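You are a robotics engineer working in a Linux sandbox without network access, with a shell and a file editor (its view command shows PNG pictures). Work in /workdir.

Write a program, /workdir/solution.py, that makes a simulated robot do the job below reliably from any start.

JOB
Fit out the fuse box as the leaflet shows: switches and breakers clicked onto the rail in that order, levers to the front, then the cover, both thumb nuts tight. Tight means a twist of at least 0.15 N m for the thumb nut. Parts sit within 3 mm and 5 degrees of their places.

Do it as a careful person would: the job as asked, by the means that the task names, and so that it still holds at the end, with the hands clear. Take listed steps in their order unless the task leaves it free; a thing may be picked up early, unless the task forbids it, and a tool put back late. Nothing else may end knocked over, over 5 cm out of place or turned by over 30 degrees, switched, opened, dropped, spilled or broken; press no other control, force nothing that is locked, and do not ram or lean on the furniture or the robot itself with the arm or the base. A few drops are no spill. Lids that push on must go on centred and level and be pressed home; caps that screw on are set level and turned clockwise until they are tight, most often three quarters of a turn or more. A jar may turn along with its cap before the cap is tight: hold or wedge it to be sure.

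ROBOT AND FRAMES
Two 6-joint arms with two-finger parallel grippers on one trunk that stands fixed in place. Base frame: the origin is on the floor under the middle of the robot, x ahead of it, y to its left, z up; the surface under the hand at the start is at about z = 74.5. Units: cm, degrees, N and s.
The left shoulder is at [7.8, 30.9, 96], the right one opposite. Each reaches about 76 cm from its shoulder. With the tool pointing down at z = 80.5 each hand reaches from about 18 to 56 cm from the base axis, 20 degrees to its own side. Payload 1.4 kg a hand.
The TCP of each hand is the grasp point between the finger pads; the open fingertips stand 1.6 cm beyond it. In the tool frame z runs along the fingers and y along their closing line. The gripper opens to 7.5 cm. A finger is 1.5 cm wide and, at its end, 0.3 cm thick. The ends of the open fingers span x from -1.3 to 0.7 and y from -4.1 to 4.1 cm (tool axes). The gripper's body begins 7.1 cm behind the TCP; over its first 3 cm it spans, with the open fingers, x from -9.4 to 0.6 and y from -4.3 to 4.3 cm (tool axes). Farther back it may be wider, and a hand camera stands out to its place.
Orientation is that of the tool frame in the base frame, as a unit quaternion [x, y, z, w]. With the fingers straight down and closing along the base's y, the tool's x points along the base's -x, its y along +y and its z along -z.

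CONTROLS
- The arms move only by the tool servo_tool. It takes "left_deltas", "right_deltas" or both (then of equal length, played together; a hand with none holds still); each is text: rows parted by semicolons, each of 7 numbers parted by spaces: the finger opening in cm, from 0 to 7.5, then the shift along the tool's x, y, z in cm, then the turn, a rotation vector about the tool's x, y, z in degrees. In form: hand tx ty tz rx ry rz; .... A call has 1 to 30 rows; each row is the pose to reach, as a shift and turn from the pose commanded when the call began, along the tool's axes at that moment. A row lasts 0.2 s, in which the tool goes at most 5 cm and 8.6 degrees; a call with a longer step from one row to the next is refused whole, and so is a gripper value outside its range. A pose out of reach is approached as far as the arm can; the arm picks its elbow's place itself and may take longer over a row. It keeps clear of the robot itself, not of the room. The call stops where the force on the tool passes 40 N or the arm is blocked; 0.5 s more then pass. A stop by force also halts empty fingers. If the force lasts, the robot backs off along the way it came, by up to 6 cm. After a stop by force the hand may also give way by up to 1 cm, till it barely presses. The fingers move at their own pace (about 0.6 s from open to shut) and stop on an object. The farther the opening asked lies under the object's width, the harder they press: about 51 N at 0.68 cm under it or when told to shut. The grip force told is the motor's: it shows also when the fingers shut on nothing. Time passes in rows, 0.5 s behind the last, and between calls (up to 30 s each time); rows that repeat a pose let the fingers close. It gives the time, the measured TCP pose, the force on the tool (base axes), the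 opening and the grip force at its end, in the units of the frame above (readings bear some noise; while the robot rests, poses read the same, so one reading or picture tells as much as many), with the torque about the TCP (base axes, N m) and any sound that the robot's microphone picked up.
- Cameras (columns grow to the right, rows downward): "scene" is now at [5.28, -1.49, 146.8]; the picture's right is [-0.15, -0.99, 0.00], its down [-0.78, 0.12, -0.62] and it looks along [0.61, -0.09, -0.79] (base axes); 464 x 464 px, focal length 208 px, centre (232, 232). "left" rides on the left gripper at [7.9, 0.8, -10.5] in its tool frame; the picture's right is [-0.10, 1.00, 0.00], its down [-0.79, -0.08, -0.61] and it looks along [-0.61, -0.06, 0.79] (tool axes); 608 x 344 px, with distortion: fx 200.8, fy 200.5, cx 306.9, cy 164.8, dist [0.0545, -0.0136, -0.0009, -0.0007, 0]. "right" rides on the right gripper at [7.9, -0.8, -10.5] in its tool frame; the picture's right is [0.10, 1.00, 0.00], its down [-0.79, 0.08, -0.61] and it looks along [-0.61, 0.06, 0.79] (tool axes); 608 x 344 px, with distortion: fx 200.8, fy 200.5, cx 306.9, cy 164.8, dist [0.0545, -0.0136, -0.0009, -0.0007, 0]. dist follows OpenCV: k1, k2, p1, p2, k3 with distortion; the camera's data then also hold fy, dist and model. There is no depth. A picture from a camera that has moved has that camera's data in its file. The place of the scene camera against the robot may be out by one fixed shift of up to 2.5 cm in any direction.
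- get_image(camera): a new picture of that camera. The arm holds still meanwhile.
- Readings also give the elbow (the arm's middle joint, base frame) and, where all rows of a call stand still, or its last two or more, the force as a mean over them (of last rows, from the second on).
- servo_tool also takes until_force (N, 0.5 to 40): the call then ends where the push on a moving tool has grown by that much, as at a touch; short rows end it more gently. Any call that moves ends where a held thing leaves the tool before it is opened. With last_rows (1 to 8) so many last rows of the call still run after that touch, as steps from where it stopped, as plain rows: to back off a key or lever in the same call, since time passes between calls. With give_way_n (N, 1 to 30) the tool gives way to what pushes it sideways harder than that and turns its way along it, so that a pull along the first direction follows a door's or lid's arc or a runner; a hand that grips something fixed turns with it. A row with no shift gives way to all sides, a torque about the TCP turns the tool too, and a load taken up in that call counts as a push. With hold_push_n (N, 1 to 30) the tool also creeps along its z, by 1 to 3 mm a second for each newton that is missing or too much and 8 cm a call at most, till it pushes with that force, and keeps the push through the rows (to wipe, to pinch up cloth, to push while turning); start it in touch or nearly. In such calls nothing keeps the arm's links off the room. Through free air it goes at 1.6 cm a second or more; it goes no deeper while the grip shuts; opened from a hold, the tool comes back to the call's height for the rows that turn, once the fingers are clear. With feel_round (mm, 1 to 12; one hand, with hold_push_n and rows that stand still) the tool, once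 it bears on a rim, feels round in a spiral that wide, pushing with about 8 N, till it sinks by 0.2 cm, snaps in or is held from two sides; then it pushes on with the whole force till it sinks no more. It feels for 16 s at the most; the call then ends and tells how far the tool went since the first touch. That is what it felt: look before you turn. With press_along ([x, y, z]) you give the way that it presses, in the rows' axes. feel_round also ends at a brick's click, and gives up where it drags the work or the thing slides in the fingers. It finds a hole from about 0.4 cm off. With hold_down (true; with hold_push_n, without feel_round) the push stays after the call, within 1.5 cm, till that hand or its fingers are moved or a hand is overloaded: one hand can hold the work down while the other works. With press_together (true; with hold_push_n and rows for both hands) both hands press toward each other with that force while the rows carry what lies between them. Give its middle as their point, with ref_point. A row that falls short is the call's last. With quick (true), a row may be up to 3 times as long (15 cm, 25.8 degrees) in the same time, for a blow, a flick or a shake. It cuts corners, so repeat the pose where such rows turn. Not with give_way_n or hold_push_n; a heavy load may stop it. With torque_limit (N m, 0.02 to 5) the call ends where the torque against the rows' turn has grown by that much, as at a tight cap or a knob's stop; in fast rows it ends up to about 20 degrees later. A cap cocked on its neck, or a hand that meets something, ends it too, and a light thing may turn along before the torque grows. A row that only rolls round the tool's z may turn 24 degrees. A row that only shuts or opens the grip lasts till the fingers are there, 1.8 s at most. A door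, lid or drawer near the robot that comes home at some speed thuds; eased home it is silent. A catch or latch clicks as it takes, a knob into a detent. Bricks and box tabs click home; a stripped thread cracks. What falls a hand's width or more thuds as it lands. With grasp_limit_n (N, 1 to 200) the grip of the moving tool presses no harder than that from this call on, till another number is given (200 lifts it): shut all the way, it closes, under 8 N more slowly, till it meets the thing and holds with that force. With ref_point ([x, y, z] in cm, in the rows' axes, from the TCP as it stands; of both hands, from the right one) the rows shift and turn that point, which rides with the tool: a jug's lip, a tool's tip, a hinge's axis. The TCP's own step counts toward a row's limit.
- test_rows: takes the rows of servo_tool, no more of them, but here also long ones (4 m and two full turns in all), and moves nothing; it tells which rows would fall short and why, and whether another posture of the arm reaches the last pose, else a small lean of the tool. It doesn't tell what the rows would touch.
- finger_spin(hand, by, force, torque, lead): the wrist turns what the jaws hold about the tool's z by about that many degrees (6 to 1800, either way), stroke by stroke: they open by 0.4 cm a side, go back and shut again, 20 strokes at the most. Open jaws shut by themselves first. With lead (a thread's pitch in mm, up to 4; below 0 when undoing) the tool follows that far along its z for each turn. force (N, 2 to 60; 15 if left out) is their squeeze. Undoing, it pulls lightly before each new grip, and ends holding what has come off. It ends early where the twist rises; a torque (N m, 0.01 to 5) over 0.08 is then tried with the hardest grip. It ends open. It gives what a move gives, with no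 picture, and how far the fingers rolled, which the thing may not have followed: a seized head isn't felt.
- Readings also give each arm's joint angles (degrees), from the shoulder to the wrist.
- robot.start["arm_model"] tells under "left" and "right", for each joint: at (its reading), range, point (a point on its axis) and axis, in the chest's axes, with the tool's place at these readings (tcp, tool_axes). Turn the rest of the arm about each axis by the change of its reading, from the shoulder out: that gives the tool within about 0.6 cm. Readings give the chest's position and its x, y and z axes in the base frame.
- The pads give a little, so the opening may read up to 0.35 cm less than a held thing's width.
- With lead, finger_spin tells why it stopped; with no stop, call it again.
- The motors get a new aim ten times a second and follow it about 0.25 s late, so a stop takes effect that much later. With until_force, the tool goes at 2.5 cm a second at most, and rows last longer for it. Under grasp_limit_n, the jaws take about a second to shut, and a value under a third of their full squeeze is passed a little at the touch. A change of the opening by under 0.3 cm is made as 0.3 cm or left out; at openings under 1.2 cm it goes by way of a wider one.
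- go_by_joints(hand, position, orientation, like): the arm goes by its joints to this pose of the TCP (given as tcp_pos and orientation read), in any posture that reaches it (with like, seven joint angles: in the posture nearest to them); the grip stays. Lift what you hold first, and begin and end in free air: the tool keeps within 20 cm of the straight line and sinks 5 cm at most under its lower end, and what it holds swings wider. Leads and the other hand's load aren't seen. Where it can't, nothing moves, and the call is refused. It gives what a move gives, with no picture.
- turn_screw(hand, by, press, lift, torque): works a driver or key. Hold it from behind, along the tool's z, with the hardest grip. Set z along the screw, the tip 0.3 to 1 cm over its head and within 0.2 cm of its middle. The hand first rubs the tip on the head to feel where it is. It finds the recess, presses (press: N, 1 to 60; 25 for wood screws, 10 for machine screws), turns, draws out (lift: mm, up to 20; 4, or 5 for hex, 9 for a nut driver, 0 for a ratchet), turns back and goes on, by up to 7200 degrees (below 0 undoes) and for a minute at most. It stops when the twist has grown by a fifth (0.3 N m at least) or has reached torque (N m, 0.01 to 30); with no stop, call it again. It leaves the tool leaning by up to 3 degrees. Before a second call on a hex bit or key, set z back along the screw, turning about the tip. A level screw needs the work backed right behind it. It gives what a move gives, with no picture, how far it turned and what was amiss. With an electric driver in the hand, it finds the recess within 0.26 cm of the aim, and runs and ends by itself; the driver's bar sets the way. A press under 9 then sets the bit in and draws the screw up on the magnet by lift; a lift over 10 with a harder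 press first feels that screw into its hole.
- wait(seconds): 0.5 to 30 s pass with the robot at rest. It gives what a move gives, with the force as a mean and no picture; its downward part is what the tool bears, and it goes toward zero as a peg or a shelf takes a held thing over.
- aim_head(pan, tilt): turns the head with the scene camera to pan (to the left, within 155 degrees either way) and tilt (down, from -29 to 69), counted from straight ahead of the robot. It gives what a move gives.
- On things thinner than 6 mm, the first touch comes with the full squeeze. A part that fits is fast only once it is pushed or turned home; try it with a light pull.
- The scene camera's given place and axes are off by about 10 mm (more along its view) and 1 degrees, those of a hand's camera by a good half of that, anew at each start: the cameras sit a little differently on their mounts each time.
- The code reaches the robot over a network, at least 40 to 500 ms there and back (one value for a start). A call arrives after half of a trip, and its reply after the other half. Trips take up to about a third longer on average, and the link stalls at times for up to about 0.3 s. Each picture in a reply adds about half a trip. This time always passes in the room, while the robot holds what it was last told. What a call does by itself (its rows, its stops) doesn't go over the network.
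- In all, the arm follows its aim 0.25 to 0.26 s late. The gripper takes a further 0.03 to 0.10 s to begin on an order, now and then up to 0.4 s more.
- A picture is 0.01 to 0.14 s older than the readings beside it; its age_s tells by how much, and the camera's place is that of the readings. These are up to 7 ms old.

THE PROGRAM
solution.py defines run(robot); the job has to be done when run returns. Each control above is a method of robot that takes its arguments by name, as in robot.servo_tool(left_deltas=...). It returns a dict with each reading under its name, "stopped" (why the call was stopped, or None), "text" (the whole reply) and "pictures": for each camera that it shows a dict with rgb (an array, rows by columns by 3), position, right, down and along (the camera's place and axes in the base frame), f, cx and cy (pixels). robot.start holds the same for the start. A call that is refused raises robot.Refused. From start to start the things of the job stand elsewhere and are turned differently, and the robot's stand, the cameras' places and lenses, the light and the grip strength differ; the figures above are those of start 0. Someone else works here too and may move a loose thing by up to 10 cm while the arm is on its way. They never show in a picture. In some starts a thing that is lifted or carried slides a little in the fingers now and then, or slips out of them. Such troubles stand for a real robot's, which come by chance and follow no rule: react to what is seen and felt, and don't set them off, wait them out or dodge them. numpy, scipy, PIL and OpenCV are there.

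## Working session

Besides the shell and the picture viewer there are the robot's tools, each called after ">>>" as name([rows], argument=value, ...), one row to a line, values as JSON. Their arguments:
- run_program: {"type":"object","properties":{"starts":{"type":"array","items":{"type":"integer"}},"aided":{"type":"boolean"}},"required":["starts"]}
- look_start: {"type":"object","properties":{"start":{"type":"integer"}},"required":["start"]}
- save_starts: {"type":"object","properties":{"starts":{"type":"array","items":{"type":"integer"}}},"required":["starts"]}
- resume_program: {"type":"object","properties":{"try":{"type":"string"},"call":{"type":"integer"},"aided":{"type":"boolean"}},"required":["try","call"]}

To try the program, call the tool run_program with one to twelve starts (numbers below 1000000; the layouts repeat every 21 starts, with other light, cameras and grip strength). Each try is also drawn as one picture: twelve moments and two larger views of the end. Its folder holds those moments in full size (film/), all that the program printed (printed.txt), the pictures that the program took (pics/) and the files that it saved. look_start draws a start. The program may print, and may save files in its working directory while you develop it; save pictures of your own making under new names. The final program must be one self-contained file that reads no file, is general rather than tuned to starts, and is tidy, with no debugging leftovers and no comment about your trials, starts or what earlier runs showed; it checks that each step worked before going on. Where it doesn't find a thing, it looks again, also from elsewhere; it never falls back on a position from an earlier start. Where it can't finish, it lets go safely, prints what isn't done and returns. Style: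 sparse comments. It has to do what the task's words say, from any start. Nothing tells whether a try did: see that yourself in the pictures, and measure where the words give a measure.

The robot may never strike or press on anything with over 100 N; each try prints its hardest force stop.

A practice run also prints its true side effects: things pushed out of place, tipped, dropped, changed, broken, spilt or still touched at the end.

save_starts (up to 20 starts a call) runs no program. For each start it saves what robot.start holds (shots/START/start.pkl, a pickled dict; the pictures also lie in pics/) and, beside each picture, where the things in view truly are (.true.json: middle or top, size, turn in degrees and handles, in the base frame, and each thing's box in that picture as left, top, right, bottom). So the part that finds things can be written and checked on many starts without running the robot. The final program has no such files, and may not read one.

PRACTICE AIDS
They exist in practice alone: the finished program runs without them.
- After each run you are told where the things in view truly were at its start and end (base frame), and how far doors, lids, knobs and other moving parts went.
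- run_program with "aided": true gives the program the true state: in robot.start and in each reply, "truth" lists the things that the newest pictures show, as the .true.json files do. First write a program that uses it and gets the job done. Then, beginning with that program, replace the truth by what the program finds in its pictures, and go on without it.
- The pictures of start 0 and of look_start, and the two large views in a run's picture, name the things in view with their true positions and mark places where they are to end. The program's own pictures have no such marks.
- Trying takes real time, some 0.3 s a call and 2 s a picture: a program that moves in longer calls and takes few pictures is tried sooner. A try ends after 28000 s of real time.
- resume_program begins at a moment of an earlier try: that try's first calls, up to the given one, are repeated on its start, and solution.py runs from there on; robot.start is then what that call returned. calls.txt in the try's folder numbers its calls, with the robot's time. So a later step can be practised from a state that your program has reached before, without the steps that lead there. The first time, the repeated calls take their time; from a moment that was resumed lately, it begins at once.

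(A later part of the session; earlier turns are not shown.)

```bash
cd /workdir && cat src/d_grips.py src/d_view.py src/e_hand.py
```

```text
# ---------------------------------------------------------------- the hand, and the ways to grip the parts

PAD = np.array([0, 0, 0.75])
FINGERTIP = np.array([[0.82, 0, 1.62], [-0.66, 0, 1.63], [-1.4, 0, 0.85]])


@functools.lru_cache(None)
def hand_points(opening):
    """Points all over the hand, and the extra room that each should have."""
    points = []
    for back in (-1.6, -1.3, -0.9, -0.5, 0, 0.5, 1, 1.7, 2.4, 3.4, 4.5, 5.8):
        heel = np.interp(back, (-1.6, 2.4, 4.5), (-0.66, -4.44, -9))
        thickness = np.interp(back, (-1.6, 0.66, 4, 5.2), (0.3, 0.73, 2.1, 2.5))
        points += [(x, side * (opening / 2 + y), -back)
                   for x in np.linspace(heel, 0.75, 6 + int(back)) for y in (0, thickness) for side in (1, -1)]
    points += itertools.product(np.linspace(-9.4, 0.7, 5), (-4.5, -1.5, 1.5, 4.5), (-7,))
    points += itertools.product((-9.4, 0.7), (-4.5, 0, 4.5), (-10, -14, -19, -25))
    points += [(x, y, z) for x, z in ((9.6, -9.2), (11, -11), (6.2, -11.8), (7.6, -13.6)) for y in (-2.6, 0, 2.6)]
    points = np.array(points)
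    return points, 0.05 * np.linalg.norm(points * (1, 0, 1) - PAD, axis=1)


class Grip:
    """T is the tool's pose in the part's frame; a part can be fitted only from a final grip."""

    def __init__(self, T, width, cost, final=False, skew=0.0):
        self.T, self.width, self.cost, self.final = T, width, cost, final
        self.taking = T @ spin(X, skew, PAD)


def pinch(point, turn):
    return shift(*point) @ turn @ shift(*-PAD)


def free_of(shape, grips):
    return [g for g in grips if shape.distance(carry(g.T, hand_points(g.width + 0.3)[0]), 1).min() > 0.05]


@functools.lru_cache(None)
def breaker_grips(width):
    grips = []
    for yaw, lean, y in itertools.product((-90, 90), (-65, -55, -45, -30, -15, 0, 12, 20, 28, 36, 45, 55, 65), (-0.4, 0, 0.4)):
        T = pinch((0, y, 0), pointing(yaw, lean))
        T = shift(z=SHOULDER + 0.17 - carry(T, FINGERTIP)[:, 2].min()) @ T
        grips.append(Grip(T, 2 * HALF_NOSE, abs(lean - 12) / 30 + abs(y) / 2, -16 < lean < 46))
    for yaw, lean in itertools.product((0, 180), range(-180, 180, 15)):
        for x, z in ((0, 4.6), (0, 2.8), (2.6, 3.2), (-2.6, 3.2)):
            grips.append(Grip(pinch((x, 0, z), pointing(yaw, lean)), width - 0.12, 0.3 + abs(x) / 3 + (z < 4) / 3))
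        for x, low, high in ((0.7, GROOVE, NOSE), (3.2, 0, SHOULDER), (-3.2, 0, SHOULDER)):
            for y in {width / 2 - 1.25, 1.25 - width / 2}:
                grips.append(Grip(pinch((x, y, (low + high) / 2), spin(X, 90) @ pointing(yaw, lean)), high - low, 1.5))
    return free_of(breaker_shape(next(name for name in WIDTHS if WIDTHS[name] == width)), grips)


def cover_grips():
    return [Grip(pinch((BAR_X, 0, PLATE + 1.05 + (abs(lean) + abs(skew)) / 90), pointing(yaw, lean)), 1.2,
                 abs(lean) / 30 + abs(skew) / 6, True, skew)
            for yaw, lean, skew in itertools.product((-90, 90), range(-20, 31, 10), range(-20, 21, 5))]


def nut_grips():
    return [Grip(pinch((0, 0, KNURL), pointing(yaw, lean)), 2 * NUT_RADIUS, abs(lean) / 90, abs(lean) < 31)
            for yaw, lean in itertools.product(range(0, 360, 15), range(-180, 180, 15))]


# ---------------------------------------------------------------- pictures

class View:
    """A picture as an ideal pinhole camera would have taken it."""

    def __init__(self, picture):
        image = np.asarray(picture["rgb"], np.float32)
        h, w = image.shape[:2]
        self.f, self.centre = picture["f"], np.array([picture["cx"], picture["cy"]]) - 0.5
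        self.free = np.ones((h, w), np.uint8)
        if picture.get("dist") is not None:
            ideal = np.array([[self.f, 0, self.centre[0]], [0, self.f, self.centre[1]], [0, 0, 1]])
            lens = ideal.copy()
            lens[1, 1] = picture.get("fy", self.f)
            maps = cv2.initUndistortRectifyMap(lens, np.asarray(picture["dist"], float), None, ideal, (w, h), cv2.CV_32FC1)
            image = cv2.remap(image, *maps, cv2.INTER_CUBIC, borderMode=cv2.BORDER_REPLICATE)
            self.free = cv2.remap(self.free, *maps, cv2.INTER_NEAREST)
        self.free = cv2.erode(self.free, np.ones((5, 5), np.uint8), borderValue=0)
        self.image, self.blurs = self._balanced(np.clip(image, 0, 255)), {}

    @staticmethod
    def _balanced(image):
        pixels = cv2.blur(image, (5, 5))[::4, ::4].reshape(-1, 3)
        pixels = pixels[pixels.mean(1) >= np.median(pixels.mean(1))] + 1
        tints = pixels / pixels.mean(1, keepdims=True)
        cast = np.median(tints, axis=0)
        for _ in range(3):
            off = np.linalg.norm(tints - cast, axis=1)
            cast = tints[off <= np.median(off)].mean(0)
        return (image * (140 / np.median(pixels) / cast)).astype(np.float32)

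    def blurred(self, sigma):
        return cv2.GaussianBlur(self.image, (0, 0), sigma) @ OPPONENT

    def gradients(self, blur):
        """Changes of colour across and down the picture, without the soft ones of shadows."""
        if blur not in self.blurs:
            image = (self.blurred(0.8 * blur) - 0.8 * self.blurred(2.5 * blur)) * (2.5 * blur + 1)
            self.blurs[blur] = np.float32(np.gradient(image, axis=(1, 0)))
        return self.blurs[blur]

    def pixels(self, points):
        return self.f * points[..., :2] / np.maximum(points[..., 2:], 0.5) + self.centre

    def rays(self, pixels):
        pixels = np.asarray(pixels, float)
        return np.concatenate([(pixels - self.centre) / self.f, np.ones(pixels.shape[:-1] + (1,))], -1)

    def shows(self, pixels):
        h, w = self.free.shape
        u, v = np.clip(np.rint(pixels), 0, (w - 1, h - 1)).astype(int).T
        return self.free[v, u].T > 0

    def hide(self, points, margin):
        hull = cv2.convexHull(np.rint(np.clip(self.pixels(points), -3000, 3000)).astype(np.int32))
        cv2.fillConvexPoly(self.free, hull, 0)
        cv2.polylines(self.free, [hull], True, 0, 2 * margin)

    def sample(self, pixels, image=None):
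        grid = pixels.reshape(len(pixels), -1, 2).astype(np.float32)
        found = cv2.remap(self.image if image is None else image, grid, None, cv2.INTER_LINEAR,
                          borderMode=cv2.BORDER_REPLICATE)
        return found.reshape(pixels.shape[:-1] + (-1,))

    def across(self, points, directions):
        """Pixels of edge points and the edges' normals in the picture."""
        at = self.pixels(points)
        along = unit(self.pixels(points + 0.01 * directions) - at)
        return at, along[:, ::-1] * (-1, 1)

    def find_edges(self, at, normal, step, reach):
        """Offset and strength of the best edge on each normal; step is the expected change of colour, or 0."""
        offsets = np.arange(-np.ceil(reach) - 1.5, np.ceil(reach) + 1.6, 0.5)
        along = normal[:, ::-1] * (1, -1)
        grid = (at[:, None, None] + offsets[:, None, None] * normal[:, None, None]
                + np.array([[-1.3], [0], [1.3]]) * along[:, None, None])
        profile = self.sample(grid).mean(2) @ OPPONENT
        change = (profile[:, 4:] - profile[:, :-4] + profile[:, 3:-1] - profile[:, 1:-3]) / 1.5
        known = np.abs(step).any(1)
        strength = np.where(known[:, None], np.einsum("nsc,nc->ns", change, step), np.linalg.norm(change, axis=2))
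        left, mid, right = strength[:, :-2], strength[:, 1:-1], strength[:, 2:]
        offsets = offsets[3:-3]
        merit = np.where((mid >= left) & (mid > right) & (mid > 0), np.sqrt(np.abs(mid)), 0)
        merit = merit * np.exp(-0.5 * (offsets / reach) ** 2)
        each, best = np.arange(len(at)), merit.argmax(1)
        left, mid, right = left[each, best], mid[each, best], right[each, best]
        fine = np.clip(0.25 * (right - left) / np.maximum(2 * mid - left - right, 1e-6), -0.25, 0.25)
        return offsets[best] + fine, np.where(merit[each, best] > 0, mid, 0)

    def slopes(self, points, normal, origin):
        """How edge points move along their normals per shift and turn about origin (camera axes)."""
        g = np.c_[normal, -(normal * points[:, :2]).sum(1) / points[:, 2]] * self.f / points[:, 2:]
        return np.c_[g, np.cross(points - origin, g)]


OPPONENT = np.array([[1 / 3, 1 / 3, 1 / 3], [0.7, -0.7, 0], [0.45, 0.45, -0.9]], np.float32).T


class Outline:
    """The edges that a shape at pose T (camera frame) shows among other bodies."""

    def __init__(self, view, shape, T, others=()):
        marks = shape.marks_from(inv(T)[:3, 3])
        points = carry(T, shape.points(marks))
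        keep = (points[:, 2] > 3) & view.shows(view.pixels(points))
        keep &= np.linalg.norm(np.cross(unit(points), marks[:, 4:] @ T[:3, :3].T), axis=1) > 0.25
        marks, points = marks[keep], points[keep]
        bodies, favour = [(shape, T)] + list(others), 2 * (1 - shape.coarseness)
        keep = cast_all(bodies, points / points[:, 2:], favour)[0] > points[:, 2] - 0.06
        marks, points = marks[keep], points[keep]
        at, normal = view.across(points, marks[:, 4:] @ T[:3, :3].T)
        (d0, c0, n0), (d1, c1, n1) = (cast_all(bodies, view.rays(at + k * normal), favour) for k in (-0.9, 0.9))
        step = (c1 - c0) @ OPPONENT
        sure = (np.abs(step[:, 0]) > 62) | (np.linalg.norm(step[:, 1:], axis=1) > 25)
        step[:, 0] *= np.where(np.abs(step[:, 0]) > 66, 1, 0.4)
        keep = (np.abs(step[:, 0]) > 5) | sure | (np.abs((n0 * n1).sum(1)) < 0.7) | (np.abs(d0 - d1) > 0.9)
        keep &= np.minimum(d0, d1) > points[:, 2] - 1.2
        self.marks, self.sure = marks[keep], sure[keep]
        self.worth = np.where(sure, 1, np.where(np.maximum(c0, c1).max(1) > 60, 0.5, 0.1))[keep]
        self.points, self.directions = shape.points(self.marks), self.marks[:, 4:]
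        self.step = (unit(step) * sure[:, None])[keep]

    def match(self, view, T, reach):
        """Slopes, offsets and weights of the edges found near this outline at pose T."""
        points = carry(T, self.points)
        if not len(points):
            return np.zeros((0, 6)), np.zeros(0), np.zeros(0)
        at, normal = view.across(points, self.directions @ T[:3, :3].T)
        offset, strength = view.find_edges(at, normal, self.step, reach)
        weight = np.clip((strength - 3.5) / 14, 0, 1) * self.worth * view.shows(at)
        return view.slopes(points, normal, T[:3, 3]), offset, weight

    def scores(self, view, turns, places, blur):
        """How well each of many poses agrees with the blurred picture."""
        some = np.flatnonzero(self.sure) if blur > 1.5 and self.sure.sum() > 20 else np.flatnonzero(self.worth >= self.worth.max() / 2)
        some = some[np.linspace(0, len(some) - 1, min(len(some), 100 if blur > 2 else 300)).astype(int)]
        points = self.points[some] @ turns.transpose(0, 2, 1) + places[:, None]
        at = view.pixels(points)
        along = unit(view.pixels(points + 0.01 * self.directions[some] @ turns.transpose(0, 2, 1)) - at)
        across, down = (view.sample(at, image) for image in view.gradients(blur))
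        change = along[..., :1] * down - along[..., 1:] * across
        stray = along[..., :1] * across + along[..., 1:] * down
        square = (change ** 2) @ np.ones(3)
        size = np.sqrt(square + stray ** 2 @ np.full(3, 2.0)) + 1e-6
        agree = np.einsum("pnc,nc->pn", change, self.step[some])
        agree = np.where(self.sure[some], agree * np.abs(agree), 0.35 * square)
        return (agree / size / (size + 12) * view.shows(at)).mean(1)


def robust(offset, scale):
    return np.clip(1 - (offset / scale) ** 2, 0, 1) ** 2


def search(view, shape, T, spread, others=(), blurs=(5, 3.5, 2.5, 1.8, 1.2, 0.9), count=500):
    """Score and pose of the best match near T; spread maps unit noise to steps in camera axes."""
    outline = Outline(view, shape, T, others)
    if len(outline.points) < 10:
        return -1, T
    random = np.random.default_rng(0)
    kept, width = np.zeros((1, spread.shape[1])), 1.0
    for k, blur in enumerate(np.maximum(np.multiply(blurs, shape.coarseness), 0.9)):
        n = count * (4 if k == 0 else 1)
        tries = kept[random.integers(len(kept), size=n)] + width * random.normal(size=(n, kept.shape[1]))
        tries = np.vstack([kept, tries])
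        steps = tries @ spread.T
        score = outline.scores(view, Rotation.from_rotvec(steps[:, 3:]).as_matrix() @ T[:3, :3],
                               T[:3, 3] + steps[:, :3], blur)
        score -= 0.001 * (tries ** 2).sum(1)
        kept, width = tries[np.argsort(-score)[:4 + count // 30]], width * (0.4 if k == 0 else 0.62)
    return score.max(), nudged(T, spread @ kept[0])


class Fit:
    """A shape's pose in the camera, refined on the picture's edges; prior is an information matrix."""

    def __init__(self, view, shape, T, others=(), prior=None, expected=None, reaches=(4, 3, 2, 1.5)):
        prior = np.diag([0.3] * 3 + [30] * 3) if prior is None else prior
        expected = T if expected is None else expected
        for k, reach in enumerate(reaches):
            if k in (0, len(reaches) - 2):
                outline = Outline(view, shape, T, others)
            slopes, offset, weight = outline.match(view, T, reach := max(1.5, reach * shape.coarseness))
            step, pull = np.zeros(6), prior @ gap(T, expected)
            for scale in (2, 1.4, 1, 0.8):
                w = weight * robust(offset - slopes @ step, scale * reach)
                self.information = (slopes.T * w) @ slopes
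                step = np.linalg.solve(self.information + prior, (slopes.T * w) @ offset + pull)
            T = nudged(T, step)
        self.T, self.outline, self.surprise = T, outline, gap(expected, T) @ prior @ gap(expected, T)
        self.rest = (slopes.T * w) @ (offset - slopes @ step)
        self.hits = (np.abs(offset - slopes @ step) < 0.9) & (weight > 0.1)
        self.count = outline.worth.sum()
        self.quality = outline.worth @ self.hits / max(self.count, min(30, 150 * shape.spacing))
        sharpness = outline.scores(view, T[None, :3, :3], T[None, :3, 3], 0.9)[0] if self.count else 0
        self.merit = self.quality ** 2 * (max(sharpness, 0) * self.count) ** 0.3

    def pull(self, expected):
        """The edges' pull on a pose, to go with the information matrix."""
        return self.information @ gap(expected, self.T) + self.rest


# Corners of a finger's outline in the tool frame, y counted from the pad, and samples per edge.
FINGER = np.array([[0.6, 2.49, -5.2], [0.53, 2.08, -4.0], [0.49, 0.73, -0.66], [0.55, 0.31, 1.6], [0.82, -0.07, 1.62],
                   [-0.66, -0.035, 1.63], [-2.79, 0.07, -0.6], [-4.44, 0.195, -2.4]])
FINGER_SAMPLES = (3, 12, 6, 1, 2, 8, 8)


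class Fingers(Outline):
    def __init__(self, opening):
        points, directions = [], []
        for side in (1, -1):
            corners = (FINGER + Y * opening / 2) * (1, side, 1)
            for a, b, n in zip(corners, corners[1:], FINGER_SAMPLES):
                points.append(np.linspace(a, b, n + 2)[1:-1])
                directions.append(np.tile(unit(b - a) * side, (n, 1)))
        self.points, self.directions = np.vstack(points), np.vstack(directions)
        self.sure = self.worth = np.ones(len(self.points), bool)
        self.step = np.tile(X, (len(self.points), 1))


def camera_pose(picture):
    axes = np.array([picture["right"], picture["down"], picture["along"]]).T
    return pose(Rotation.from_matrix(axes).as_matrix(), picture["position"])


class HandCamera:
    """Finds from the fingers' outlines where the tool lies in the camera's frame."""
    PRIOR = np.diag(1 / np.array([0.4, 0.4, 0.7] + [0.6 * DEG] * 3) ** 2)

    def __init__(self, picture, read, opening):
        self.nominal = self.tool = inv(camera_pose(picture)) @ read
        self.samples = []
        self.calibrate(picture, opening)

    def calibrate(self, picture, opening):
        self.samples.append((View(picture), Fingers(opening)))
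        random, T = np.random.default_rng(0), self.nominal.copy()
        for blur, width in ((4, 0.6), (2.5, 0.25), (1.5, 0.1)):
            places = T[:3, 3] + width * random.normal(size=(1500, 3)) * (1, 1, 1.5)
            turns = np.tile(T[:3, :3], (len(places), 1, 1))
            T[:3, 3] = places[np.argmax(sum(fingers.scores(view, turns, places, blur) for view, fingers in self.samples))]
        for reach in (4, 3, 3, 2, 2, 1.5, 1.5):
            slopes, offset, weight = map(np.concatenate, zip(*(f.match(view, T, reach) for view, f in self.samples)))
            weighted = slopes.T * weight * robust(offset, 1.2 * reach) * 4 / np.sqrt(len(self.samples))
            T = nudged(T, np.linalg.solve(weighted @ slopes + self.PRIOR,
                                          weighted @ offset + self.PRIOR @ gap(T, self.nominal)))
        self.tool = T

    def view(self, picture, opening):
        view = View(picture)
        blade = np.vstack([FINGER[:3], FINGER[6:], [(0.8, 0, -0.6), (0.8, 0, -6), (-9, 0.3, -4.5), (-9, 2.5, -6)]])
        for side, part in itertools.product((1, -1), (blade, FINGER[2:7])):
            view.hide(carry(self.tool, (part + Y * opening / 2) * (1, side, 1)), 3)
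        half = max(5.0, opening / 2 + 2.6)
        view.hide(carry(self.tool, list(itertools.product((-9.4, 0.7), (-half, half), (-11, -5.2)))), 3)
        return view
```

```bash
cd /workdir && cat src/f_belief.py src/g_arm.py src/h_see.py src/i_move.py
```

```text
# ---------------------------------------------------------------- what is known, and how well

def spreads(x, y, z, roll, pitch, yaw):
    return np.diag([x, y, z, roll * DEG, pitch * DEG, yaw * DEG]) ** 2


MODEL_ERROR = spreads(0.02, 0.02, 0.02, 0.1, 0.1, 0.1)


def both(turn):
    return np.kron(np.eye(2), turn)


def lever(offset):
    """Maps a step of a body about one point to its step about another, offset from the first."""
    return np.block([[np.eye(3), np.cross(np.eye(3), offset).T], [np.zeros((3, 3)), np.eye(3)]])


class Belief:
    """A Kalman filter over the things' poses and the errors of the arms' readings."""

    def __init__(self):
        self.members, self.cov = [], np.zeros((0, 0))

    def reset(self, member, cov):
        if member not in self.members:
            member.slot = slice(len(self.cov), len(self.cov) + len(cov))
            self.members.append(member)
            self.cov = np.pad(self.cov, (0, len(cov)))
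        self.fade(member.slot, 0, cov)

    def fade(self, slot, kept, noise):
        self.cov[slot] *= kept
        self.cov[:, slot] *= kept
        self.cov[slot, slot] += noise

    def slopes(self, *parts):
        rows = np.zeros((6, len(self.cov)))
        for member, block in parts:
            rows[:, member.slot] = block
        return rows

    def update(self, rows, pull, information):
        gain = self.cov @ rows.T @ np.linalg.inv(np.eye(6) + information @ (rows @ self.cov @ rows.T + MODEL_ERROR))
        self.cov = self.cov - gain @ information @ rows @ self.cov
        self.cov = (self.cov + self.cov.T) / 2
        for member in self.members:
            member.correct(gain[member.slot] @ pull)


class Thing:
    """T is its pose in the base frame or, while an arm holds it, in that arm's tool frame.

    It is told by a patch of a tint, about patch wide, at the point mark. Besides standing it may lie in some turns.
    """

    def __init__(self, name, shape, grips=(), weight=0.0, tint=None, mark=(0, 0, 0), patch=0.8, turns=()):
        self.name, self.shape, self.grips, self.weight = name, shape, grips, weight
        self.tint, self.mark, self.patch = tint, np.array(mark, float), patch
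        self.stances = [shift(z=-carry(turn, shape.skin)[:, 2].min()) @ turn for turn in (np.eye(4), *turns)]
        self.stances = [shift(*-carry(T, shape.middle)[:2]) @ T for T in self.stances]
        self.T = self.holder = self.grip = self.last_seen = None

    def correct(self, step):
        if self.T is not None:
            self.T = nudged(self.T, step)

    @property
    def place(self):
        return self.holder.tool @ self.T if self.holder else self.T

    @property
    def middle(self):
        return carry(self.place, self.shape.middle)


# ---------------------------------------------------------------- arms

UPPER_ARM, FOREARM, ELBOW_BEND = 26.4, 25.224, 13.76
WRIST = np.array([-4.4, 0, -16.63])
JOINT_RANGES = np.array([[-100, 100], [-40, 118], [24, 168], [-87, 87], [-80, 80], [-117, 117]])
EMPTY = 0.4
STIFFNESS = np.array([8000, 8000, 8000, 1000, 1000, 1000]) * DEG  # N cm per degree


class Linkage:
    """Kinematics of one arm, with angles in degrees, counted alike on both sides."""

    def __init__(self, base):
        self.base = np.asarray(base, float)

    def frames(self, q):
        """The tool's pose, and a point and the axis of each joint."""
        links = ((self.base, Z, q[0]), (2 * X, Y, q[1]), (UPPER_ARM * Z, Y, q[2] - ELBOW_BEND),
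                 (FOREARM * Z, Y, q[3] + ELBOW_BEND), (7.4 * Z, -X, q[4]), ((0, 0, 0), -Z, q[5]))
        T, points, axes = np.eye(4), [], []
        for offset, axis, angle in links:
            T = T @ shift(*offset) @ spin(axis, angle)
            points.append(T[:3, 3])
            axes.append(T[:3, :3] @ axis)
        return T @ shift(*-WRIST), np.array(points), np.array(axes)

    def joints(self, T):
        """Joint angles for one or many tool poses; beyond reach the elbow's angle goes on falling."""
        x, z = T[..., :3, 0], T[..., :3, 2]
        wrist = T[..., :3, 3] + T[..., :3, :3] @ WRIST - self.base
        out = unit(wrist * (1, 1, 0))
        pitch = np.arctan2((z * out).sum(-1), z[..., 2]) % (2 * np.pi)
        sin, cos = np.sin(pitch), np.cos(pitch)
        r, h = (wrist * out).sum(-1) - 2 - 7.4 * sin, wrist[..., 2] - 7.4 * cos
        stretch = (r ** 2 + h ** 2 - UPPER_ARM ** 2 - FOREARM ** 2) / (2 * UPPER_ARM * FOREARM)
        bend = np.arccos(np.clip(stretch, -1, 1))
        lift = np.arctan2(r, h) - np.arctan2(FOREARM * np.sin(bend), UPPER_ARM + FOREARM * np.cos(bend))
        elbow = bend + ELBOW_BEND * DEG
        hinge = sin[..., None] * Z - cos[..., None] * out
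        twist = np.arctan2((np.cross(hinge, x) * z).sum(-1), -(hinge * x).sum(-1))
        return np.stack([np.arctan2(out[..., 1], out[..., 0]), lift, elbow - np.maximum(stretch - 1, 0),
                         pitch - lift - elbow, np.arcsin((z * np.cross(Z, out)).sum(-1)), twist], -1) / DEG

    def margin(self, T):
        """About how many cm of error the joints' ranges leave room for."""
        q = self.joints(T)
        return np.minimum((q - JOINT_RANGES[:, 0]) / (1, 1, 3, 1, 1, 1), JOINT_RANGES[:, 1] - q).min(-1) / 4

    def leaned(self, T, margin=1.0):
        """T with the fingers swung outward as far as it takes to reach it."""
        if self.margin(T) >= margin:
            return T
        side = unit(np.cross(T[:3, 3] + T[:3, :3] @ WRIST - self.base, Z))
        tries = np.array([pose(rot(side * lean * DEG) @ T[:3, :3], T[:3, 3]) for lean in range(60)])
        return tries[np.argmax(np.minimum(self.margin(tries), margin))]

    def sweep(self, T, goal):
        """Poses on the way that the joints take by themselves."""
        q, to = self.joints(T), self.joints(goal)
        return [self.frames(angles)[0] for angles in np.linspace(q, to, int(np.abs(to - q).max() / 3) + 2)]

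    def error_slopes(self, T):
        """How joint offsets (degrees) and sag under weight move the tool."""
        tool, points, axes = self.frames(self.joints(T))
        slopes = np.r_[np.cross(axes, tool[:3, 3] - points).T, axes.T] * DEG
        weights = ((1.5, points[1:3].mean(0), 1), (1, points[2:4].mean(0), 2), (0.5, points[4], 3),
                   (1, carry(tool, (-4, 0, -10)), 5))
        load = [sum(mass * np.cross(Z, at - points[j]) @ axes[j] for mass, at, link in weights if link >= j)
                for j in range(1, 5)]
        return np.c_[slopes, slopes[:, 1:5] * load / (80, 50, 10, 10)]


class Arm:
    ERRORS = np.diag([0.6, 1.2, 1.2, 3, 2.5, 3] + [0.7] * 4 + [0.5] * 3 + [0.1] * 3 + [0.4 * DEG] * 3) ** 2
    PLAY = spreads(0.08, 0.08, 0.06, 0.2, 0.2, 0.2)

    def __init__(self, robot, side, belief):
        self.robot, self.side, self.belief, self.held, self.busy = robot, side, belief, None, True
        points = robot.start["arm_model"][side]["point"]
        self.links = Linkage(np.r_[points[0][:2], points[1][2]] + robot.start["chest position"])
        self.home_slopes = self.links.error_slopes(shift(*self.links.base + (30, 0, -6)) @ pointing())
        self.home_slopes[3:] = 0
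        self.errors = np.zeros(len(self.ERRORS) + 6)
        belief.reset(self, block_diag(self.ERRORS, self.PLAY))
        self.read, self.heard = np.eye(4), ""
        self.note(robot.start)
        self.command, self.opening, self.trim = self.read, 7.5, np.zeros(3)
        self.camera = HandCamera(robot.start["pictures"][side], self.read, self.width)

    def note(self, reply):
        read = pose(Rotation.from_quat(reply[self.side + "_orientation"]).as_matrix(), reply[self.side + "_tcp_pos"])
        distance, angle = apart(self.read, read)
        kept = np.exp(-0.1 - distance / 8 - angle / 30)
        self.errors[-6:] *= kept
        self.belief.fade(slice(self.slot.stop - 6, self.slot.stop), kept, (1 - kept ** 2) * self.PLAY)
        self.reply, self.read = reply, read
        self.heard += "".join(line for line in reply["text"].splitlines() if line.startswith("heard"))
        self.width = reply[self.side + "_grip_width"]

    def correct(self, step):
        self.errors += step

    def slopes(self, read):
        return np.c_[self.links.error_slopes(read) - self.home_slopes, np.eye(6, 3), both(read[:3, :3]), np.eye(6)]

    @property
    def tool(self):
        """Where the tool truly is."""
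        return nudged(self.read, self.slopes(self.read) @ self.errors)

    def reading_for(self, tool):
        read = tool
        for _ in range(3):
            read = nudged(tool, -self.slopes(read) @ self.errors)
        return read

    def play(self, commands, opening=None):
        self.opening = self.opening if opening is None else opening
        for first in range(0, len(commands), 30):
            rows = [inv(self.command) @ T for T in commands[first:first + 30]]
            text = "; ".join(" ".join(f"{value:.4f}" for value in (self.opening, *T[:3, 3], *rotvec(T[:3, :3]) / DEG))
                             for T in rows)
            self.note(self.robot.servo_tool(**{self.side + "_deltas": text}))
            self.command = commands[first + len(rows) - 1]
            if self.reply["stopped"] or "as far as the arm can" in self.reply["text"]:
                self.command = self.read
            if self.reply["stopped"] or (self.held and self.width < EMPTY):
                raise Setback(self.reply["stopped"] or f"the {self.held.name} left the fingers")

    def steps(self, commands, pace):
        """Evenly spaced rows along a chain of commands."""
        chain = [self.command] + list(commands)
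        lengths = [np.max(np.divide(apart(a, b), (pace, min(7.5, 3 * pace)))) + 1e-6 for a, b in zip(chain, chain[1:])]
        reached = np.r_[0, np.cumsum(lengths)]
        marks = np.interp(np.linspace(0, reached[-1], int(reached[-1]) + 2), reached, range(len(chain)))[1:-1]
        return [nudged(chain[int(m)], gap(chain[int(m)], chain[int(m) + 1]) * (m % 1)) for m in marks] + chain[-1:]

    def command_for(self, tool, force=(0, 0, 0), at=None):
        """The command under which the soft joints keep this pose while the tool bears its load and pushes."""
        read = self.links.leaned(shift(*self.trim) @ self.reading_for(tool), 0.1)
        if self.links.margin(read) < -0.3:
            raise Setback("a pose is out of reach")
        q = self.links.joints(read)
        _, points, axes = self.links.frames(q)
        torques = np.cross((tool[:3, 3] if at is None else at) - points, force)
        if self.held:
            middle = carry(tool @ self.held.T, self.held.shape.middle)
            torques = torques + np.cross(middle - points, self.held.weight * Z)
        q += (torques * axes).sum(1) / STIFFNESS
        return self.links.frames(np.clip(q, *JOINT_RANGES.T))[0]

    def move(self, *tools, force=(0, 0, 0), at=None, pace=1.5, rest=0, opening=None):
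        rows = self.steps([self.command_for(tool, force, at) for tool in tools], pace)
        self.play(rows + rows[-1:] * rest, opening)

    def push(self, tool, forces, at=None, pace=1.5, rest=0):
        rows = self.steps([self.command_for(tool, force, at) for force in forces], pace)
        self.play(rows + rows[-1:] * rest)

    def settle(self, tool, point=(0, 0, 0), within=0.12, tries=3):
        """Goes to a pose in free air and trims away what a point of the tool falls short by; tells the rest."""
        for left in range(tries, -1, -1):
            self.move(tool, rest=1)
            short = carry(tool, point) - carry(self.tool, point)
            if not left or not within < np.linalg.norm(short) < 1.5:
                return np.linalg.norm(short)
            self.trim = np.clip(self.trim + 0.8 * short, -0.9, 0.9)

    def fingers(self, opening):
        self.play([self.command] * 2, opening)

    def twist(self, degrees, torque):
        """Turns a nut with the fingers; tells whether the torque was reached."""
        self.note(self.robot.finger_spin(hand=self.side, by=degrees, torque=torque, lead=float(np.sign(degrees))))
        self.command, self.opening = self.read, min(self.width, 7.5)
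        return "torque asked" in (self.reply["stopped"] or "")


# ---------------------------------------------------------------- looking

GOOD_FIT = 0.6
FLAT_SLACKS = spreads(0.08, 0.08, 0, 0, 0, 0.25), spreads(0.9, 0.9, 0, 0, 0, 3)
LOOSE_SLACKS = spreads(0.1, 0.1, 0.02, 0.1, 0.1, 0.6), spreads(0.6, 0.6, 0.3, 4, 4, 6)
HELD_SLACKS = spreads(0.15, 0.02, 0.15, 0.3, 1.5, 0.3), spreads(0.6, 0.05, 0.6, 3, 10, 3), spreads(1, 0.05, 1, 1, 25, 1)


class Bench:
    """The things on the table, as far as they have been seen."""

    def __init__(self, robot):
        self.robot, self.belief, self.doubted = robot, Belief(), []
        self.pans = itertools.cycle((0, -20, 20))
        self.arms = self.left, self.right = [Arm(robot, side, self.belief) for side in ("left", "right")]
        self.box = Thing("fuse box", box_shape(), weight=10)
        self.rack, self.tray = Thing("breaker board", breaker_board_shape()), Thing("cover board", cover_board_shape())
        self.cover = Thing("cover", cover_shape(), cover_grips(), 1.2, "red", (-3.19, slot_y("red"), PLATE), 1.5)
        self.breakers = [Thing(name + " part", breaker_shape(name), breaker_grips(WIDTHS[name]), 0.6 * WIDTHS[name], name,
                               (-1.1, 0, 6.9), turns=[spin(axis, 90) for axis in (X, -X, Y, -Y)]) for name in LEAFLET_ORDER]
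        self.nuts = [Thing("thumb nut", nut_shape(), nut_grips(), 0, "black", (0, 0, 1.8), 2.4, [spin(Y, 85), spin(Y, 180)])
                     for _ in range(2)]
        self.things = [self.box, self.cover, self.rack, self.tray] + self.breakers + self.nuts
        self.fixtures = [(Shape([((-20, 16), span(45), (80, 90), DARK), ((-20, 10), span(8), (90, 150), DARK)]), np.eye(4))]

    def put(self, thing, T, cov, holder=None):
        thing.T, thing.holder = T, holder
        thing.last_seen = np.minimum(thing.middle, (np.inf, np.inf, TABLE_Z + 5))
        self.belief.reset(thing, cov)

    def known(self, *but):
        return [thing for thing in self.things if thing.T is not None and thing not in but]

    def bodies(self, camera, but):
        return [(thing.shape, camera @ thing.place) for thing in self.known(but)]

    def picture(self, arm):
        picture = self.robot.get_image(camera=arm.side)["pictures"][arm.side]
        if not arm.held and arm.width > 4 and len(arm.camera.samples) < 4:
            arm.camera.calibrate(picture, arm.width)
        return arm.camera.view(picture, arm.width)

    def track(self, arm, view, thing, found=None):
        """Finds a thing near where it should be; a good fit goes into the belief."""
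        camera = arm.camera.tool @ inv(arm.tool)
        expected = camera @ thing.place
        if thing.holder:
            rows = self.belief.slopes((thing, both(arm.camera.tool[:3, :3])))
            slacks, about = HELD_SLACKS, lever(thing.T[:3, 3] - PAD)
        else:
            moved = lever(thing.T[:3, 3] - arm.tool[:3, 3]) @ arm.slopes(arm.read)
            rows = both(camera[:3, :3]) @ self.belief.slopes((thing, np.eye(6)), (arm, -moved))
            slacks, about = LOOSE_SLACKS if thing.grips else FLAT_SLACKS, lever(thing.T[:3, 3] - thing.middle)
        others = self.bodies(camera, thing)
        own, best, to_beat = rows[:, thing.slot] @ about, None, GOOD_FIT
        for slack in slacks:
            cov = rows @ self.belief.cov @ rows.T + own @ slack @ own.T + MODEL_ERROR
            prior = np.linalg.inv(cov)
            T = search(view, thing.shape, expected, np.linalg.cholesky(cov), others)[1] if found is None else found
            fit = Fit(view, thing.shape, T, others, prior, expected)
            if fit.quality > to_beat and fit.surprise < 45:
                best, to_beat = (fit, slack), fit.quality
            if to_beat > 0.78 or fit.count < 12:
                break
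            to_beat += 0.07
        if best:
            fit, slack = best
            self.belief.fade(thing.slot, 1, about @ slack @ about.T)
            self.belief.update(rows, fit.pull(expected), fit.information)
        return best is not None

    def look(self, arm, *things):
        """Those of the things that a new picture shows where they should be."""
        view = self.picture(arm)
        return [thing for thing in things if thing.T is not None and self.track(arm, view, thing)]

    def landmarks(self, point):
        return [thing for thing in self.known() if not thing.grips and np.linalg.norm(thing.middle - point) < 25]

    def check(self, arm, *things):
        """Looks at things that have to be seen, with the landmarks round them."""
        around = [thing for thing in self.landmarks(arm.tool[:3, 3]) if thing not in things]
        seen = self.look(arm, *sorted(around + list(things), key=lambda thing: (not thing.holder, bool(thing.grips))))
        self.doubted = [thing for thing in things if thing not in seen]
        if self.doubted:
            raise Setback(f"the {self.doubted[0].name} is not where it should be")


# ---------------------------------------------------------------- moving about

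class Mover(Bench):
    def room(self, points, but=(), most=3.0):
        """How far points are from the table and from what stands on it."""
        flat = points.reshape(-1, 3)
        room = np.minimum(flat[:, 2] - TABLE_Z, most)
        for shape, T in self.fixtures + [(thing.shape, thing.place) for thing in self.known(*but)]:
            room = np.minimum(room, shape.distance(carry(inv(T), flat), most))
        return room.reshape(points.shape[:-1])

    def clearance(self, tools, opening, but=(), load=None):
        points, extra = hand_points(round(opening, 1))
        if load:
            skin = carry(load.T, load.shape.skin[::3])
            points, extra = np.vstack([points, skin]), np.r_[extra, 0.05 * np.linalg.norm(skin, axis=1)]
        return (self.room(carry_each(np.array(tools), points), (*but, load), 4) - extra).min()

    def travel(self, arm, goal, opening=None):
        """Rises as far as the things in the way demand, crosses, and comes down to the goal."""
        for other in self.arms:
            if other is not arm and other.busy:
                self.park(other)
        arm.busy, arm.trim = True, np.zeros(3)
        start, goal = arm.tool, arm.links.leaned(goal)
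        for height in np.arange(min(start[2, 3], goal[2, 3]), TABLE_Z + 30, 2):
            up, down = ([arm.links.leaned(shift(z=rise) @ T) for rise in np.linspace(0, max(height - T[2, 3], 0), 6)]
                        for T in (start, goal))
            across = arm.links.sweep(up[-1], down[-1])
            if self.clearance(across, max(arm.width, opening or 0), load=arm.held) > 1.8:
                break
        else:
            raise Setback("no free way for the arm")
        if up[-1][2, 3] > start[2, 3] + 1:
            arm.move(*up[1:], pace=2)
        arm.move(*across, pace=3 if arm.held else 4, opening=opening)
        if down[-1][2, 3] > goal[2, 3] + 0.01:
            arm.move(*down[::-1], pace=2)

    def park(self, arm):
        arm.busy = False
        self.travel(arm, shift(*arm.links.base * (1, 1.45, 1) + (19, 0, 1)) @ pointing(), None if arm.held else 7.5)
        arm.busy = False

    def vantage(self, arm, point, distance=24.0, turn=0.0, lean=0.0):
        """A free tool pose from which the hand's camera sees a point clear of the fingers."""
        out = point - arm.links.base
        bearing = np.arctan2(out[1], out[0]) / DEG
        for farther in range(0, 16, 2):
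            aim = inv(arm.camera.tool)[:3, 3] + (distance + farther) * np.array([-0.33, 0, 0.94])
            tools = np.array([standing(*point, bearing) @ spin(Y, -more) @ pointing(turn - bearing / 2) @ shift(*-aim)
                              for more in np.arange(lean, 60, 3)])
            tool = tools[np.argmax(np.minimum(arm.links.margin(tools), 1.5))]
            if self.clearance([tool], 7.5) > 2.5:
                break
        return tool

    def free_arm(self, point):
        return min((arm for arm in self.arms if not arm.held), key=lambda arm: np.linalg.norm(point - arm.links.base))
```

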